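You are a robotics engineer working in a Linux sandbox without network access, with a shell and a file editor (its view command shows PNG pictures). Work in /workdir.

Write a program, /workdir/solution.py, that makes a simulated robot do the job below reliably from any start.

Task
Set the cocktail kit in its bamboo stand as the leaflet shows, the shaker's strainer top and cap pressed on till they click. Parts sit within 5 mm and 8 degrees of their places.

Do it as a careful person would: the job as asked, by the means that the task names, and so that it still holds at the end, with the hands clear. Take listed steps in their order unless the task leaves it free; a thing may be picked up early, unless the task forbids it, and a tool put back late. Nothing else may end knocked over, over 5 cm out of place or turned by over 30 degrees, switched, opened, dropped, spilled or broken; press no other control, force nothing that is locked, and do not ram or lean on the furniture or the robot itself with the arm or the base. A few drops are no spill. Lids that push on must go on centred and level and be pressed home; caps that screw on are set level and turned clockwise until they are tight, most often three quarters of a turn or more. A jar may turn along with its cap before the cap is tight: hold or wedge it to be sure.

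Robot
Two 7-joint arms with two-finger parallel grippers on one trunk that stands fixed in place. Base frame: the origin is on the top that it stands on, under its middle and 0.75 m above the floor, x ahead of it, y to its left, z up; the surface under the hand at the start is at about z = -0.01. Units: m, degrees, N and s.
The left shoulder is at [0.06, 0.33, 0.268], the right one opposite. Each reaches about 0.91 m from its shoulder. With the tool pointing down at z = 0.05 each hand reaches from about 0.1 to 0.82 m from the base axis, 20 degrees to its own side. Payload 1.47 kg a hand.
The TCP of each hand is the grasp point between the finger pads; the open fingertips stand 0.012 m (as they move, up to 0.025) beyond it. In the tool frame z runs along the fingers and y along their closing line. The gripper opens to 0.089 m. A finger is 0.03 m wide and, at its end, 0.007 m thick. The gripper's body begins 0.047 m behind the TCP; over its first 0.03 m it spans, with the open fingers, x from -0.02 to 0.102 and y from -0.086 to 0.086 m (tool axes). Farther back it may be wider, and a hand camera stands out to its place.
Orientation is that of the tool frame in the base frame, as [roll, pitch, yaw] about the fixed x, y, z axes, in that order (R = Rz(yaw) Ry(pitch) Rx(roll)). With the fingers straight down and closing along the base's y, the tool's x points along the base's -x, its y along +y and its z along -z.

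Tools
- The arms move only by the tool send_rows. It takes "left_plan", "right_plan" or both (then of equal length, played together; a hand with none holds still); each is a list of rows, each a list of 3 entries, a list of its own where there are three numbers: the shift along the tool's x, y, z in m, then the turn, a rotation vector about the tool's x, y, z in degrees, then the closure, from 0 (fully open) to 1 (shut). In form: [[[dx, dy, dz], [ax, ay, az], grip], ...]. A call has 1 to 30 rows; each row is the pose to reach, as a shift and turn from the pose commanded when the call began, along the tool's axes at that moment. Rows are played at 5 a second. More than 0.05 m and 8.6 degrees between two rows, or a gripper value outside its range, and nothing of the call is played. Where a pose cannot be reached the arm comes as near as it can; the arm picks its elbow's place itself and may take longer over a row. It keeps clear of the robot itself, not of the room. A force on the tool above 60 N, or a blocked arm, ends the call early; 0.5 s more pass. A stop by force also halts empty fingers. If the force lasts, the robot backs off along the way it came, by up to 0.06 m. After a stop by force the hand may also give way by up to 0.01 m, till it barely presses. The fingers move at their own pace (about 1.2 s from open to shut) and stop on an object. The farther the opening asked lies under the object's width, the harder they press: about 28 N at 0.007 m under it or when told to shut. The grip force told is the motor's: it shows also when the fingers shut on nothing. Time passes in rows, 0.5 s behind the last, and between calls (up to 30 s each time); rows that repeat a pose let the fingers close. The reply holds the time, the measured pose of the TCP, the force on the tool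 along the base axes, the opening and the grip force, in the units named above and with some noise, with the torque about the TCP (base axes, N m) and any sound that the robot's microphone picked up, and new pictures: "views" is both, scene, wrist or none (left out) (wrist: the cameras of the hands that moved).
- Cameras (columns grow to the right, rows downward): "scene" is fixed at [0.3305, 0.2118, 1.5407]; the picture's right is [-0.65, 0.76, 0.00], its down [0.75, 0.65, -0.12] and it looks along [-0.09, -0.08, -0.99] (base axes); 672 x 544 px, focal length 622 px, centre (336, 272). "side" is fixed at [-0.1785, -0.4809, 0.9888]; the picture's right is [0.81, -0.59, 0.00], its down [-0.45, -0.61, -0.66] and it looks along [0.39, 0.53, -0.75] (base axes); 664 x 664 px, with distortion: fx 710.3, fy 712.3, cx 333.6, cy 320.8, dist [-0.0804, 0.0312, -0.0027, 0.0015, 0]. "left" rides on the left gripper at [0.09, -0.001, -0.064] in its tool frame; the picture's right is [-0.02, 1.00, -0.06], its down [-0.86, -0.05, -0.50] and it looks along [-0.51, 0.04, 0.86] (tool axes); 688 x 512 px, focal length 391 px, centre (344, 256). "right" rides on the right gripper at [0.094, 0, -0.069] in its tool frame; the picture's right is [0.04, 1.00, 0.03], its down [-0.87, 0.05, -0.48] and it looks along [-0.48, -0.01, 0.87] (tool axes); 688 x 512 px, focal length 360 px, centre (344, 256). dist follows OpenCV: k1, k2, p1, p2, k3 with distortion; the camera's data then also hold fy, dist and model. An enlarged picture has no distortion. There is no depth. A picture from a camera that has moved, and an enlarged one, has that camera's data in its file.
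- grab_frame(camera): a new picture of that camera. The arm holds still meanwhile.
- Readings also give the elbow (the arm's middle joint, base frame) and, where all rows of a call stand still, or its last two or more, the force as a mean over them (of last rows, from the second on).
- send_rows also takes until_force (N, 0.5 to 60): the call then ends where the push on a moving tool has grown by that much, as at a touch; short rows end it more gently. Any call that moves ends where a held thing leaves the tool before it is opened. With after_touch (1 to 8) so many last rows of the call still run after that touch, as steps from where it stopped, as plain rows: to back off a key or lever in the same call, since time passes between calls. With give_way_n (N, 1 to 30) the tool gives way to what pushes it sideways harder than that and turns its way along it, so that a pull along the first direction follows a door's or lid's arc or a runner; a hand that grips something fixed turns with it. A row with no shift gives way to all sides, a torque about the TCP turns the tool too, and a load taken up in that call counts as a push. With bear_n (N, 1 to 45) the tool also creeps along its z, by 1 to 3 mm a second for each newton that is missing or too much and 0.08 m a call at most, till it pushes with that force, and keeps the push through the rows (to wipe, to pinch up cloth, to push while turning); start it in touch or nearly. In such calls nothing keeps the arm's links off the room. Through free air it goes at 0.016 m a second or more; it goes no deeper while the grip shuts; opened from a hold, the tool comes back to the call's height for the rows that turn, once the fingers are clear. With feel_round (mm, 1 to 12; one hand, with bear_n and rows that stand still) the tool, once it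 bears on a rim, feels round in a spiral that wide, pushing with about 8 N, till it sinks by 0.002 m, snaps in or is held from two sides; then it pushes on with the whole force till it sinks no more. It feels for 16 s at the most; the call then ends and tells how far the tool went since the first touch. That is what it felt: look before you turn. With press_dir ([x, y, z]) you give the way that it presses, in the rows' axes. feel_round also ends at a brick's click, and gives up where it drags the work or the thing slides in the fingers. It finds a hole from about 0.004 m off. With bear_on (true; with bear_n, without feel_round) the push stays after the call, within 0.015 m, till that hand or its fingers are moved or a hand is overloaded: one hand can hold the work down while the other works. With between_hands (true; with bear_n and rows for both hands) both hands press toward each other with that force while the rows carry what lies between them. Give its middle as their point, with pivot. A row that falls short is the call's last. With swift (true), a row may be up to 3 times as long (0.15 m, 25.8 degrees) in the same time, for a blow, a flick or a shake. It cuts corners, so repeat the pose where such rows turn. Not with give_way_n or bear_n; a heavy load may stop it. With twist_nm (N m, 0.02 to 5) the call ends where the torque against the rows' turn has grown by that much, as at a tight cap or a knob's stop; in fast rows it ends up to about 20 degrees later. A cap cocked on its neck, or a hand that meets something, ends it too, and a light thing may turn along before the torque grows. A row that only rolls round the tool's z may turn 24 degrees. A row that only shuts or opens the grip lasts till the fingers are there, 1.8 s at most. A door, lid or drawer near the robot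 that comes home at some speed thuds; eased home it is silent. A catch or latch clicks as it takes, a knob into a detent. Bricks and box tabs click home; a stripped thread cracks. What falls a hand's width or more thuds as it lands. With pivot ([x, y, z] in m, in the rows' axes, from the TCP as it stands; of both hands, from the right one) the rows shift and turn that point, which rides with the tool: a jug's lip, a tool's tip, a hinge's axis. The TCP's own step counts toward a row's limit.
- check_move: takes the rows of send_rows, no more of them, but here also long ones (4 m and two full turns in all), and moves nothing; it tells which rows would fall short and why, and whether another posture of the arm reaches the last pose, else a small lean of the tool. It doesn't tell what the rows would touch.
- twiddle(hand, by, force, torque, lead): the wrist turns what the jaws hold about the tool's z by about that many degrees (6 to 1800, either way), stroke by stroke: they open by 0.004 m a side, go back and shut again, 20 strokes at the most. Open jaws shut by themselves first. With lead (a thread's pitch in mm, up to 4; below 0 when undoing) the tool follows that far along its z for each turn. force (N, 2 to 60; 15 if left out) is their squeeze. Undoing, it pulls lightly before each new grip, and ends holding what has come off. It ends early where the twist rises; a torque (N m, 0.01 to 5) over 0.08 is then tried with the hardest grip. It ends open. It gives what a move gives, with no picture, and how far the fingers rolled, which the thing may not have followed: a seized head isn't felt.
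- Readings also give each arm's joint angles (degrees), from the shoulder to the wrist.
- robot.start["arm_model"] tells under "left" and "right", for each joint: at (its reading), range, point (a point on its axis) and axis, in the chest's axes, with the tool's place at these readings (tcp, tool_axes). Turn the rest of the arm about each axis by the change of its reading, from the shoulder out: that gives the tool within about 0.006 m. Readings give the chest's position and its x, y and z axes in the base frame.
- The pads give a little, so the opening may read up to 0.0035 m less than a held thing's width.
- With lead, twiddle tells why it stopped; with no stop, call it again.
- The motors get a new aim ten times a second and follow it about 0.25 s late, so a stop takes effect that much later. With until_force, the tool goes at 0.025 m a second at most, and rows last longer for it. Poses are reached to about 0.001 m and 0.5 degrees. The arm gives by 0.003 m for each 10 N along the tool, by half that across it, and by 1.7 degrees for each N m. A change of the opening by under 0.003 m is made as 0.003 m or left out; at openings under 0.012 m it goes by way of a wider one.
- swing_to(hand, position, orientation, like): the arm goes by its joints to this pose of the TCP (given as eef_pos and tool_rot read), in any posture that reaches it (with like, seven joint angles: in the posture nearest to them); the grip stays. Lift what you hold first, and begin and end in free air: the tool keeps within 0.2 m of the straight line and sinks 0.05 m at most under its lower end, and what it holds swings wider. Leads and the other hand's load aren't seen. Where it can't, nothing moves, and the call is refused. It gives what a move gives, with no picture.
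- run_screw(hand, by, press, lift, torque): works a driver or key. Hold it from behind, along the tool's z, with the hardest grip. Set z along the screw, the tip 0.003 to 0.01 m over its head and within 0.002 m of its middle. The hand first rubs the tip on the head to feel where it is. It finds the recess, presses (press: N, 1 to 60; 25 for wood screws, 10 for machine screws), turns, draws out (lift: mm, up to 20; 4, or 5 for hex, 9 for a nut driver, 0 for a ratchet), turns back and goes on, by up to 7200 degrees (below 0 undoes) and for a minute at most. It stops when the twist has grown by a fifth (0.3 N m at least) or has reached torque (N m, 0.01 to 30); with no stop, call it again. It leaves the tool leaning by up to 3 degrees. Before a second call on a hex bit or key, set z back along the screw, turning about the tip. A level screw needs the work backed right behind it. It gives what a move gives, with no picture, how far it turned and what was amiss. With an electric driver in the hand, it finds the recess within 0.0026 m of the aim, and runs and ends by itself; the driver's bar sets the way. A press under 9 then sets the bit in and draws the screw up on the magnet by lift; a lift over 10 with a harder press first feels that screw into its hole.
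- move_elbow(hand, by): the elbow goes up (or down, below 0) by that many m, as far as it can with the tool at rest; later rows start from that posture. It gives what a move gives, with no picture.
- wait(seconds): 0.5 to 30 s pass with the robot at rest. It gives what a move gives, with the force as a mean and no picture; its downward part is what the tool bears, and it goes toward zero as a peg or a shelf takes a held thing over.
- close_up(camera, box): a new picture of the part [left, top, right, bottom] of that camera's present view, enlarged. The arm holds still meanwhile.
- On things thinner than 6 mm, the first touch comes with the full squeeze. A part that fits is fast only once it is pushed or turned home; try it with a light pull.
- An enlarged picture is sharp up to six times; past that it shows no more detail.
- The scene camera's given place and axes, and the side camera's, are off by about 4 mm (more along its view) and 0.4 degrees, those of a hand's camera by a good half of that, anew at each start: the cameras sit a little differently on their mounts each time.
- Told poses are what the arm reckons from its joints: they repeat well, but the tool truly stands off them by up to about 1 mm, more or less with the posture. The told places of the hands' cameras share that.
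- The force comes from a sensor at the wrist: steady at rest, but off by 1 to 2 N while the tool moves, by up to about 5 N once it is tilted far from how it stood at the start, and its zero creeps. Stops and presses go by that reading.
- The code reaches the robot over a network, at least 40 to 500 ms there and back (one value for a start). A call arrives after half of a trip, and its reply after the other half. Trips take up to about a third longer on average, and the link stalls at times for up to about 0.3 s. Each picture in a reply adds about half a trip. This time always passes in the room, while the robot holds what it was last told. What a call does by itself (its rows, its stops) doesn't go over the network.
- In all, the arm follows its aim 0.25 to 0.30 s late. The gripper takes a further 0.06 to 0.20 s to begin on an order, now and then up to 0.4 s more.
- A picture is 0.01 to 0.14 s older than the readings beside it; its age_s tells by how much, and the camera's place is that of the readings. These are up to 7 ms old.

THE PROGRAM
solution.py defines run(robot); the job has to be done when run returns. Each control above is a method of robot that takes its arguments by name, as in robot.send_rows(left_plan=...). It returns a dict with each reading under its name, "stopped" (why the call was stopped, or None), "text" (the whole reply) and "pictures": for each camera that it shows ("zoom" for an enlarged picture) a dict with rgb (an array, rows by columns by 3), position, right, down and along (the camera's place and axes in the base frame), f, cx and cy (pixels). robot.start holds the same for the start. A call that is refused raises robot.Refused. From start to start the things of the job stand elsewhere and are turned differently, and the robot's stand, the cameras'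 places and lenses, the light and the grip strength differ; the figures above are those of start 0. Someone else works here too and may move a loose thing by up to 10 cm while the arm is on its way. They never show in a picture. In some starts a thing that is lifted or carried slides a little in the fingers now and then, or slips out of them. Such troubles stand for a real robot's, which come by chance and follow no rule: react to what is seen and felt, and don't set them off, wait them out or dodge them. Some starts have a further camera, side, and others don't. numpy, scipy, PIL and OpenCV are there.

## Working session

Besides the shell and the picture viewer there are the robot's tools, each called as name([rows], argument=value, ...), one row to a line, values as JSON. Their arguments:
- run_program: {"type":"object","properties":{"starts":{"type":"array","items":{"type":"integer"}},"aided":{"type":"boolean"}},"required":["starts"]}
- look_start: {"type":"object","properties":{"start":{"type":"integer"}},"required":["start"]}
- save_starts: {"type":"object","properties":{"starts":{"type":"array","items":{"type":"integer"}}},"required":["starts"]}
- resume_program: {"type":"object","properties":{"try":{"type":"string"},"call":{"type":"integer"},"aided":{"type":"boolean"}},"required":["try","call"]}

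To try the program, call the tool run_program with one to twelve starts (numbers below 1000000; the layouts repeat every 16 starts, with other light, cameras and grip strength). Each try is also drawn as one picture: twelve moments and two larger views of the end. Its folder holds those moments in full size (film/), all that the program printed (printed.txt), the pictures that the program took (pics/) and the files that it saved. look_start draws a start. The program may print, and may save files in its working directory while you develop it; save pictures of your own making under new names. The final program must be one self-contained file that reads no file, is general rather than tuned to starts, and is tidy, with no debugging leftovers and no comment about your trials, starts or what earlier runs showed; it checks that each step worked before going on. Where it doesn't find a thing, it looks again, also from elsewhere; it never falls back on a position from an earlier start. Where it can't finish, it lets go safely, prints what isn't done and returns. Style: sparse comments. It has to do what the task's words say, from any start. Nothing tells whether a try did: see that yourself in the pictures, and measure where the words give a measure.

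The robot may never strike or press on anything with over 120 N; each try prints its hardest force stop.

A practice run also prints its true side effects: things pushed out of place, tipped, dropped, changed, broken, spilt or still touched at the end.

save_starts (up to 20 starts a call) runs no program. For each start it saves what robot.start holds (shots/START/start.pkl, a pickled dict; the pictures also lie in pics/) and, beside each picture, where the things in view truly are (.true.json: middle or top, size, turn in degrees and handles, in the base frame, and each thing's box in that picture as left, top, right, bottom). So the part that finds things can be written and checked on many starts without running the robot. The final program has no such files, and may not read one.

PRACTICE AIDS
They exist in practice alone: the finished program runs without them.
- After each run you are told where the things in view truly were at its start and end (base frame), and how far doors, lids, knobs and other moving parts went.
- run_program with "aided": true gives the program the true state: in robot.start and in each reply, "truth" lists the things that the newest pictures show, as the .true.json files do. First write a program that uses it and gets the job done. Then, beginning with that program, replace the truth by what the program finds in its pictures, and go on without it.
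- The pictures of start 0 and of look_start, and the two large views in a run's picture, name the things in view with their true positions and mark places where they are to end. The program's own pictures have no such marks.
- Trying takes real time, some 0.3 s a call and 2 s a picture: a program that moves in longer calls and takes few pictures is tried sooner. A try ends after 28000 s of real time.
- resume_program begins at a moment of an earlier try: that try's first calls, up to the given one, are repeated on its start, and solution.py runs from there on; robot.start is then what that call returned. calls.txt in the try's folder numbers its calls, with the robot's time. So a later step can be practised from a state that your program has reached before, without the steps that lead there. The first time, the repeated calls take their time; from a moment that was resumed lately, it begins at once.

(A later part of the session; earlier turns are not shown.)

View /workdir/v/m.png

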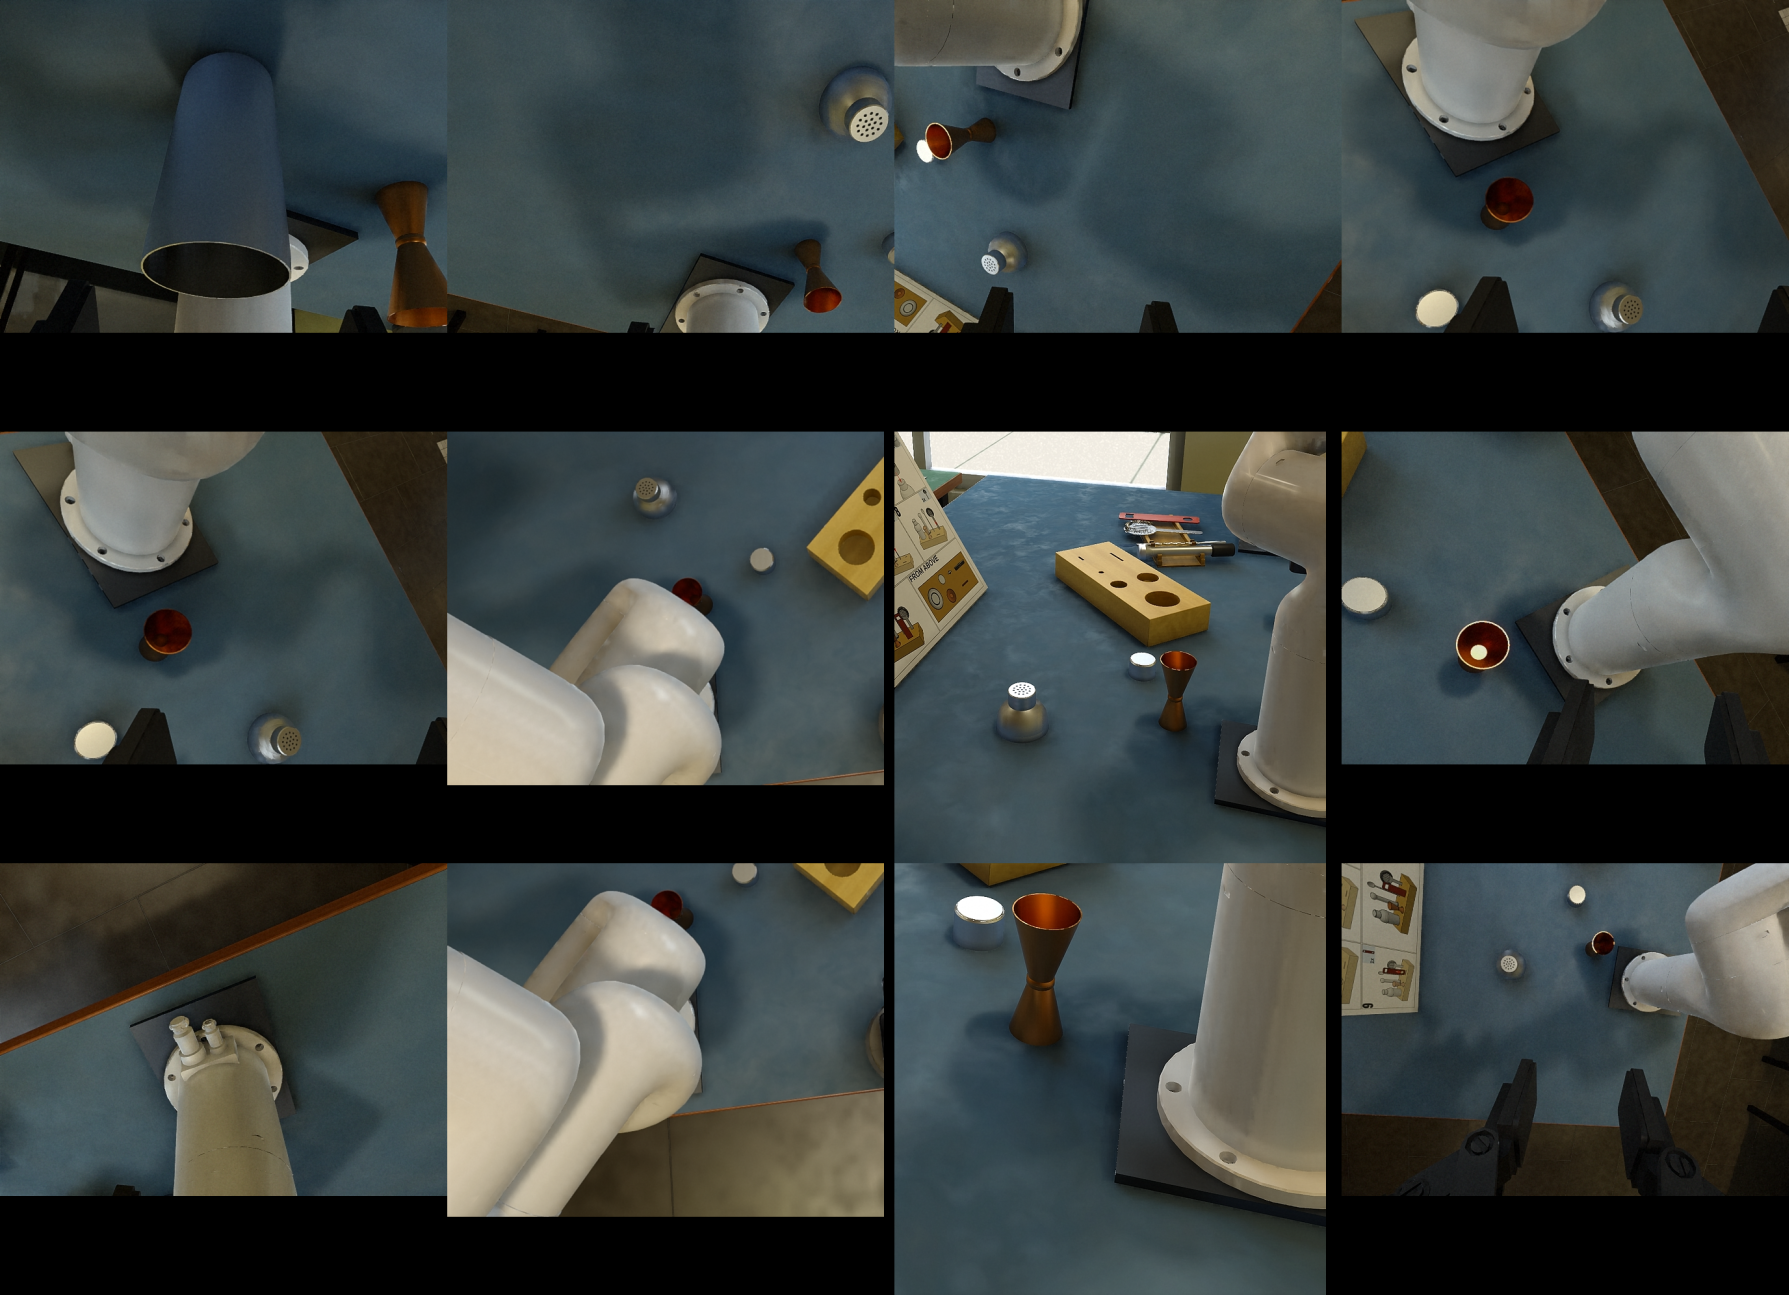

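run_program(starts=[184,185,186,187,188,189,190,191])

```text
start 184: the program ran to its end; ended at 1119 s after 622 calls; force stops 0; side effects: none; picture: runs/029_start184/film.png
truly, at the start (base frame, m): bamboo stand middle [0.139, -0.142, 0.015], turned -175.0 degrees; shaker tin middle [0.395, -0.211, 0.042], turned -178.0 degrees; copper jigger middle [0.255, 0.047, 0.034], turned 173.0 degrees; muddler middle [0.366, -0.345, 0.014], turned -73.0 degrees; bar spoon middle [0.392, -0.389, 0.008], turned -73.0 degrees; cocktail strainer middle [0.397, -0.454, 0.011], turned -82.0 degrees; flat bottle opener middle [0.443, -0.536, 0.007], turned -87.0 degrees; strainer top middle [0.108, 0.088, 0.017], turned 159.0 degrees; shaker cap middle [0.25, 0.264, 0.004], turned -47.0 degrees; leaflet middle [0.51, 0.12, 0.135], turned -85.0 degrees; tool rest middle [0.405, -0.436, 0.003], turned -73.0 degrees
truly, at the end (base frame, m): bamboo stand middle [0.139, -0.142, 0.015], turned -175.0 degrees; shaker tin middle [0.227, -0.133, 0.059], turned -149.0 degrees; copper jigger middle [0.157, -0.116, 0.066], turned 157.0 degrees; muddler middle [0.163, -0.169, 0.087], turned -145.0 degrees; bar spoon middle [0.115, -0.17, 0.101], turned -175.0 degrees; cocktail strainer middle [0.051, -0.174, 0.076], turned -169.0 degrees; flat bottle opener middle [0.069, -0.122, 0.082], turned -173.0 degrees; strainer top middle [0.227, -0.133, 0.125], turned -173.0 degrees; shaker cap middle [0.227, -0.133, 0.148], turned 71.0 degrees
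The bar spoon: no hand can get at it.
The cocktail strainer: found no way to its place.
The cocktail strainer: found no way to its place.
The kit is set.

start 185: the program ran to its end; ended at 668 s after 361 calls; force stops 0; side effects: none; picture: runs/029_start185/film.png
truly, at the start (base frame, m): bamboo stand middle [0.255, -0.062, 0.02], turned 23.0 degrees; shaker tin middle [0.305, 0.364, 0.047], turned -83.0 degrees; copper jigger middle [0.507, 0.268, 0.039], turned -133.0 degrees; muddler middle [0.354, -0.218, 0.019], turned -84.0 degrees; bar spoon middle [0.369, -0.273, 0.012], turned -75.0 degrees; cocktail strainer middle [0.378, -0.325, 0.016], turned -84.0 degrees; flat bottle opener middle [0.38, -0.417, 0.011], turned -79.0 degrees; strainer top middle [0.267, 0.081, 0.022], turned -104.0 degrees; shaker cap middle [0.09, 0.229, 0.008], turned -134.0 degrees; tool rest middle [0.377, -0.317, 0.007], turned -84.0 degrees; leaflet middle [0.634, 0.233, 0.124], turned -93.0 degrees
truly, at the end (base frame, m): bamboo stand middle [0.255, -0.062, 0.02], turned 23.0 degrees; shaker tin middle [0.169, -0.099, 0.065], turned -104.0 degrees; copper jigger middle [0.246, -0.093, 0.072], turned -176.0 degrees; muddler middle [0.224, -0.044, 0.094], turned -150.0 degrees; bar spoon middle [0.273, -0.023, 0.109], turned 23.0 degrees; cocktail strainer middle [0.331, -0.005, 0.083], turned 23.0 degrees; flat bottle opener middle [0.331, -0.061, 0.089], turned 23.0 degrees; strainer top middle [0.169, -0.099, 0.133], turned -125.0 degrees; shaker cap middle [0.169, -0.099, 0.157], turned -44.0 degrees
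The kit is set.

start 186: the program ran to its end; ended at 521 s after 302 calls; force stops 0; side effects: none; picture: runs/029_start186/film.png
truly, at the start (base frame, m): bamboo stand middle [0.332, 0.056, 0.015], turned 13.0 degrees; shaker tin middle [0.274, 0.397, 0.043], turned -85.0 degrees; copper jigger middle [0.389, 0.354, 0.035], turned 102.0 degrees; muddler middle [0.262, -0.084, 0.014], turned -109.0 degrees; bar spoon middle [0.258, -0.138, 0.007], turned -109.0 degrees; cocktail strainer middle [0.235, -0.194, 0.011], turned -111.0 degrees; flat bottle opener middle [0.216, -0.285, 0.006], turned -120.0 degrees; strainer top middle [0.207, 0.249, 0.017], turned 165.0 degrees; shaker cap middle [0.163, 0.143, 0.003], turned 115.0 degrees; leaflet middle [0.531, 0.441, 0.128], turned -79.0 degrees; tool rest middle [0.24, -0.186, 0.002], turned -109.0 degrees
truly, at the end (base frame, m): bamboo stand middle [0.332, 0.057, 0.015], turned 13.0 degrees; shaker tin middle [0.241, 0.034, 0.061], turned -139.0 degrees; copper jigger middle [0.316, 0.027, 0.069], turned -41.0 degrees; muddler middle [0.304, 0.081, 0.091], turned -160.0 degrees; bar spoon middle [0.354, 0.093, 0.106], turned 14.0 degrees; cocktail strainer middle [0.42, 0.101, 0.08], turned 13.0 degrees; flat bottle opener middle [0.409, 0.048, 0.086], turned 13.0 degrees; strainer top middle [0.241, 0.034, 0.131], turned 134.0 degrees; shaker cap middle [0.241, 0.034, 0.155], turned 83.0 degrees
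The kit is set.

start 187: the program ran to its end; ended at 735 s after 392 calls; force stops 0; side effects: none; picture: runs/029_start187/film.png
truly, at the start (base frame, m): bamboo stand middle [0.336, 0.034, 0.02], turned 96.0 degrees; shaker tin middle [0.289, 0.289, 0.049], turned 99.0 degrees; copper jigger middle [0.094, 0.182, 0.041], turned -65.0 degrees; muddler middle [0.22, -0.193, 0.019], turned -86.0 degrees; bar spoon middle [0.237, -0.246, 0.012], turned -86.0 degrees; cocktail strainer middle [0.239, -0.328, 0.016], turned -96.0 degrees; flat bottle opener middle [0.254, -0.409, 0.011], turned -72.0 degrees; strainer top middle [0.12, 0.018, 0.022], turned -101.0 degrees; shaker cap middle [0.28, 0.367, 0.007], turned -123.0 degrees; tool rest middle [0.241, -0.3, 0.007], turned -86.0 degrees; leaflet middle [0.582, 0.274, 0.132], turned -87.0 degrees
truly, at the end (base frame, m): bamboo stand middle [0.336, 0.034, 0.02], turned 96.0 degrees; shaker tin middle [0.345, -0.065, 0.068], turned -73.0 degrees; copper jigger middle [0.365, 0.013, 0.076], turned -104.0 degrees; muddler middle [0.308, 0.008, 0.099], turned -98.0 degrees; bar spoon middle [0.301, 0.062, 0.115], turned 95.0 degrees; cocktail strainer middle [0.303, 0.13, 0.087], turned 96.0 degrees; flat bottle opener middle [0.357, 0.11, 0.094], turned 97.0 degrees; strainer top middle [0.345, -0.065, 0.141], turned -95.0 degrees; shaker cap middle [0.345, -0.065, 0.166], turned -50.0 degrees
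The strainer top: it is not where it was.
The bottle opener: it slipped out of the fingers.
The kit is set.

start 188: the program ran to its end; ended at 524 s after 318 calls; force stops 0; side effects: none; picture: runs/029_start188/film.png
truly, at the start (base frame, m): bamboo stand middle [0.336, 0.29, 0.015], turned 99.0 degrees; shaker tin middle [0.3, 0.522, 0.043], turned -94.0 degrees; copper jigger middle [0.214, 0.233, 0.035], turned -67.0 degrees; muddler middle [0.267, -0.023, 0.015], turned -100.0 degrees; bar spoon middle [0.27, -0.074, 0.008], turned -100.0 degrees; cocktail strainer middle [0.261, -0.145, 0.012], turned -108.0 degrees; flat bottle opener middle [0.233, -0.214, 0.007], turned -93.0 degrees; strainer top middle [0.093, 0.155, 0.017], turned -8.0 degrees; shaker cap middle [0.147, 0.24, 0.004], turned 19.0 degrees; leaflet middle [0.574, 0.487, 0.123], turned -89.0 degrees; tool rest middle [0.262, -0.122, 0.003], turned -100.0 degrees
truly, at the end (base frame, m): bamboo stand middle [0.336, 0.29, 0.015], turned 99.0 degrees; shaker tin middle [0.351, 0.201, 0.06], turned 139.0 degrees; copper jigger middle [0.364, 0.273, 0.067], turned 9.0 degrees; muddler middle [0.311, 0.266, 0.088], turned -51.0 degrees; bar spoon middle [0.303, 0.314, 0.103], turned 99.0 degrees; cocktail strainer middle [0.299, 0.376, 0.078], turned 100.0 degrees; flat bottle opener middle [0.353, 0.362, 0.083], turned 98.0 degrees; strainer top middle [0.351, 0.201, 0.127], turned 46.0 degrees; shaker cap middle [0.351, 0.201, 0.15], turned 95.0 degrees
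The kit is set.

start 189: the program ran to its end; ended at 628 s after 371 calls; force stops 0; side effects: none; picture: runs/029_start189/film.png
truly, at the start (base frame, m): bamboo stand middle [0.245, -0.075, 0.02], turned -40.0 degrees; shaker tin middle [0.252, 0.289, 0.049], turned 69.0 degrees; copper jigger middle [0.375, 0.121, 0.04], turned 12.0 degrees; muddler middle [0.343, -0.284, 0.019], turned -90.0 degrees; bar spoon middle [0.359, -0.343, 0.012], turned -79.0 degrees; cocktail strainer middle [0.345, -0.418, 0.016], turned -74.0 degrees; flat bottle opener middle [0.348, -0.488, 0.011], turned -79.0 degrees; strainer top middle [0.4, 0.201, 0.022], turned 57.0 degrees; shaker cap middle [0.125, 0.21, 0.008], turned -12.0 degrees; leaflet middle [0.621, 0.112, 0.121], turned -88.0 degrees; tool rest middle [0.355, -0.389, 0.007], turned -90.0 degrees
truly, at the end (base frame, m): bamboo stand middle [0.245, -0.075, 0.02], turned -40.0 degrees; shaker tin middle [0.171, -0.013, 0.067], turned -39.0 degrees; copper jigger middle [0.211, -0.081, 0.075], turned 18.0 degrees; muddler middle [0.247, -0.038, 0.097], turned 125.0 degrees; bar spoon middle [0.288, -0.07, 0.113], turned -40.0 degrees; cocktail strainer middle [0.334, -0.118, 0.086], turned -40.0 degrees; flat bottle opener middle [0.283, -0.142, 0.092], turned 140.0 degrees; strainer top middle [0.171, -0.013, 0.138], turned 17.0 degrees; shaker cap middle [0.171, -0.013, 0.162], turned 88.0 degrees
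The kit is set.

start 190: the program ran to its end; ended at 694 s after 436 calls; force stops 0; side effects: none; picture: runs/029_start190/film.png
truly, at the start (base frame, m): bamboo stand middle [0.501, -0.043, 0.019], turned 30.0 degrees; shaker tin middle [0.819, -0.293, 0.05], turned 25.0 degrees; copper jigger middle [0.432, -0.313, 0.04], turned -56.0 degrees; muddler middle [0.38, 0.084, 0.018], turned 167.0 degrees; bar spoon middle [0.322, 0.084, 0.011], turned 167.0 degrees; cocktail strainer middle [0.244, 0.11, 0.015], turned 175.0 degrees; flat bottle opener middle [0.152, 0.121, 0.009], turned 175.0 degrees; strainer top middle [0.596, -0.237, 0.021], turned -140.0 degrees; shaker cap middle [0.535, -0.397, 0.006], turned 8.0 degrees; leaflet middle [0.426, -0.556, 0.116], turned 142.0 degrees; tool rest middle [0.268, 0.097, 0.005], turned 167.0 degrees
truly, at the end (base frame, m): bamboo stand middle [0.501, -0.043, 0.019], turned 30.0 degrees; shaker tin middle [0.412, -0.093, 0.069], turned 167.0 degrees; copper jigger middle [0.494, -0.078, 0.077], turned -50.0 degrees; muddler middle [0.464, -0.027, 0.101], turned -166.0 degrees; bar spoon middle [0.512, 0.002, 0.118], turned 30.0 degrees; cocktail strainer middle [0.577, 0.03, 0.089], turned 30.0 degrees; flat bottle opener middle [0.584, -0.03, 0.095], turned 31.0 degrees; strainer top middle [0.412, -0.093, 0.145], turned -110.0 degrees; shaker cap middle [0.412, -0.093, 0.171], turned 37.0 degrees
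The shaker cap: it is not where it was.
The kit is set.

start 191: the program ran to its end; ended at 596 s after 338 calls; force stops 0; side effects: none; picture: runs/029_start191/film.png
truly, at the start (base frame, m): bamboo stand middle [0.233, 0.161, 0.015], turned 3.0 degrees; shaker tin middle [0.274, -0.141, 0.045], turned 32.0 degrees; copper jigger middle [0.437, 0.082, 0.036], turned -163.0 degrees; muddler middle [0.472, -0.075, 0.015], turned -111.0 degrees; bar spoon middle [0.465, -0.131, 0.008], turned -111.0 degrees; cocktail strainer middle [0.437, -0.201, 0.012], turned -111.0 degrees; flat bottle opener middle [0.415, -0.285, 0.006], turned -103.0 degrees; strainer top middle [0.441, 0.389, 0.017], turned 46.0 degrees; shaker cap middle [0.285, 0.322, 0.003], turned -138.0 degrees; leaflet middle [0.626, 0.281, 0.117], turned -96.0 degrees; tool rest middle [0.445, -0.182, 0.002], turned -111.0 degrees
truly, at the end (base frame, m): bamboo stand middle [0.233, 0.161, 0.015], turned 3.0 degrees; shaker tin middle [0.133, 0.156, 0.064], turned 13.0 degrees; copper jigger middle [0.211, 0.134, 0.072], turned -116.0 degrees; muddler middle [0.207, 0.192, 0.095], turned 144.0 degrees; bar spoon middle [0.263, 0.191, 0.112], turned 3.0 degrees; cocktail strainer middle [0.332, 0.19, 0.084], turned 3.0 degrees; flat bottle opener middle [0.309, 0.135, 0.09], turned 1.0 degrees; strainer top middle [0.133, 0.156, 0.138], turned -42.0 degrees; shaker cap middle [0.133, 0.156, 0.163], turned -148.0 degrees
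The kit is set.
```

```bash
cd /workdir && cmp solution.py final_v2.py && echo same && wc -l solution.py && python3 -m py_compile solution.py && grep -nE "open\(|np\.load|pickle|imread|imwrite|truth|\.save\(" solution.py | head; grep -n "#" solution.py | head -40
```

```text
same
2391 solution.py
41:# ---------------------------------------------------------------- geometry
128:# -------------------------------------------------------------- kinematics
198:# -------------------------------------------------------- collision shapes
206:# Link, ends and radius of the right arm's capsules, with all joints at zero.
375:# ------------------------------------------------------------------- paths
514:# ---------------------------------------------------------------- pictures
622:# ------------------------------------------------------------------ shapes
623:# Sizes are in mm, for a kit of scale 1. A part's origin is the middle of its
624:# foot, with z up and its face toward -y as it sits in the stand.
806:# A wall may stand past either end of the table, and another bench along either side.
863:# ----------------------------------------------------------- edge fitting
1044:# --------------------------------------------------------------- the robot
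1168:# ------------------------------------------------------- grasps and places
1465:# ---------------------------------------------------------- finding things
1573:# ---------------------------------------------------- moving and looking
1710:# ------------------------------------------------------ knowing the table
1918:# ------------------------------------------------------------------ the job
2161:            # A slot is crossed along the watching camera's line of sight, where the measure is least sure.
2287:            self.let_go(arm, 0.04)  # Wide enough to pull the bowl off a pad that it clings to.
```

```bash
cd /workdir && grep -niE "leaflet" solution.py | head -40; sed -n 1,60p solution.py
```

```text
811:LEAFLET = Shape("leaflet", [
1718:    return fit.trust > {REST: 0.36, TIN: 0.46, SPOON: 0.53, LEAFLET: 0.53}.get(fit.thing.shape, 0.5)
1736:            for shape, step in ((STAND, 0.007), (LEAFLET, 0.012)):
1741:            if STAND in self.things and (LEAFLET in self.things or attempt):
1815:        traces = Traces(views, area, 0.003, [self.things[shape] for shape in (STAND, LEAFLET) if shape in self.things])
"""Sets a cocktail kit in its bamboo stand with a two-armed robot."""
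import contextlib
import functools
import itertools
import math
import re

import cv2
import numpy as np
from scipy import ndimage
from scipy.optimize import least_squares
from scipy.spatial.transform import Rotation

DEG = math.pi / 180
MM = 1e-3
EX, EY, EZ = np.eye(3)
CROSS = np.array([EX, EY, -EX, -EY])
HANDS = ("left", "right")


class Failed(Exception):
    """A step did not work out."""


class Refusal(Failed):
    """The robot refused a call."""


class Blocked(Failed):
    """An arm found no way."""


class Missing(Failed):
    """A part is nowhere to be seen."""


class Shifted(Failed):
    """The stand is not where it was."""


# ---------------------------------------------------------------- geometry

def vec(*values):
    return np.array(values, float)


def unit(v):
    v = np.asarray(v, float)
    return v / np.maximum(np.linalg.norm(v, axis=-1, keepdims=True), 1e-12)


def norm(v):
    return float(np.linalg.norm(v))


def wrap(angle):
    return (angle + math.pi) % (2 * math.pi) - math.pi


def turn(rotvec):
```

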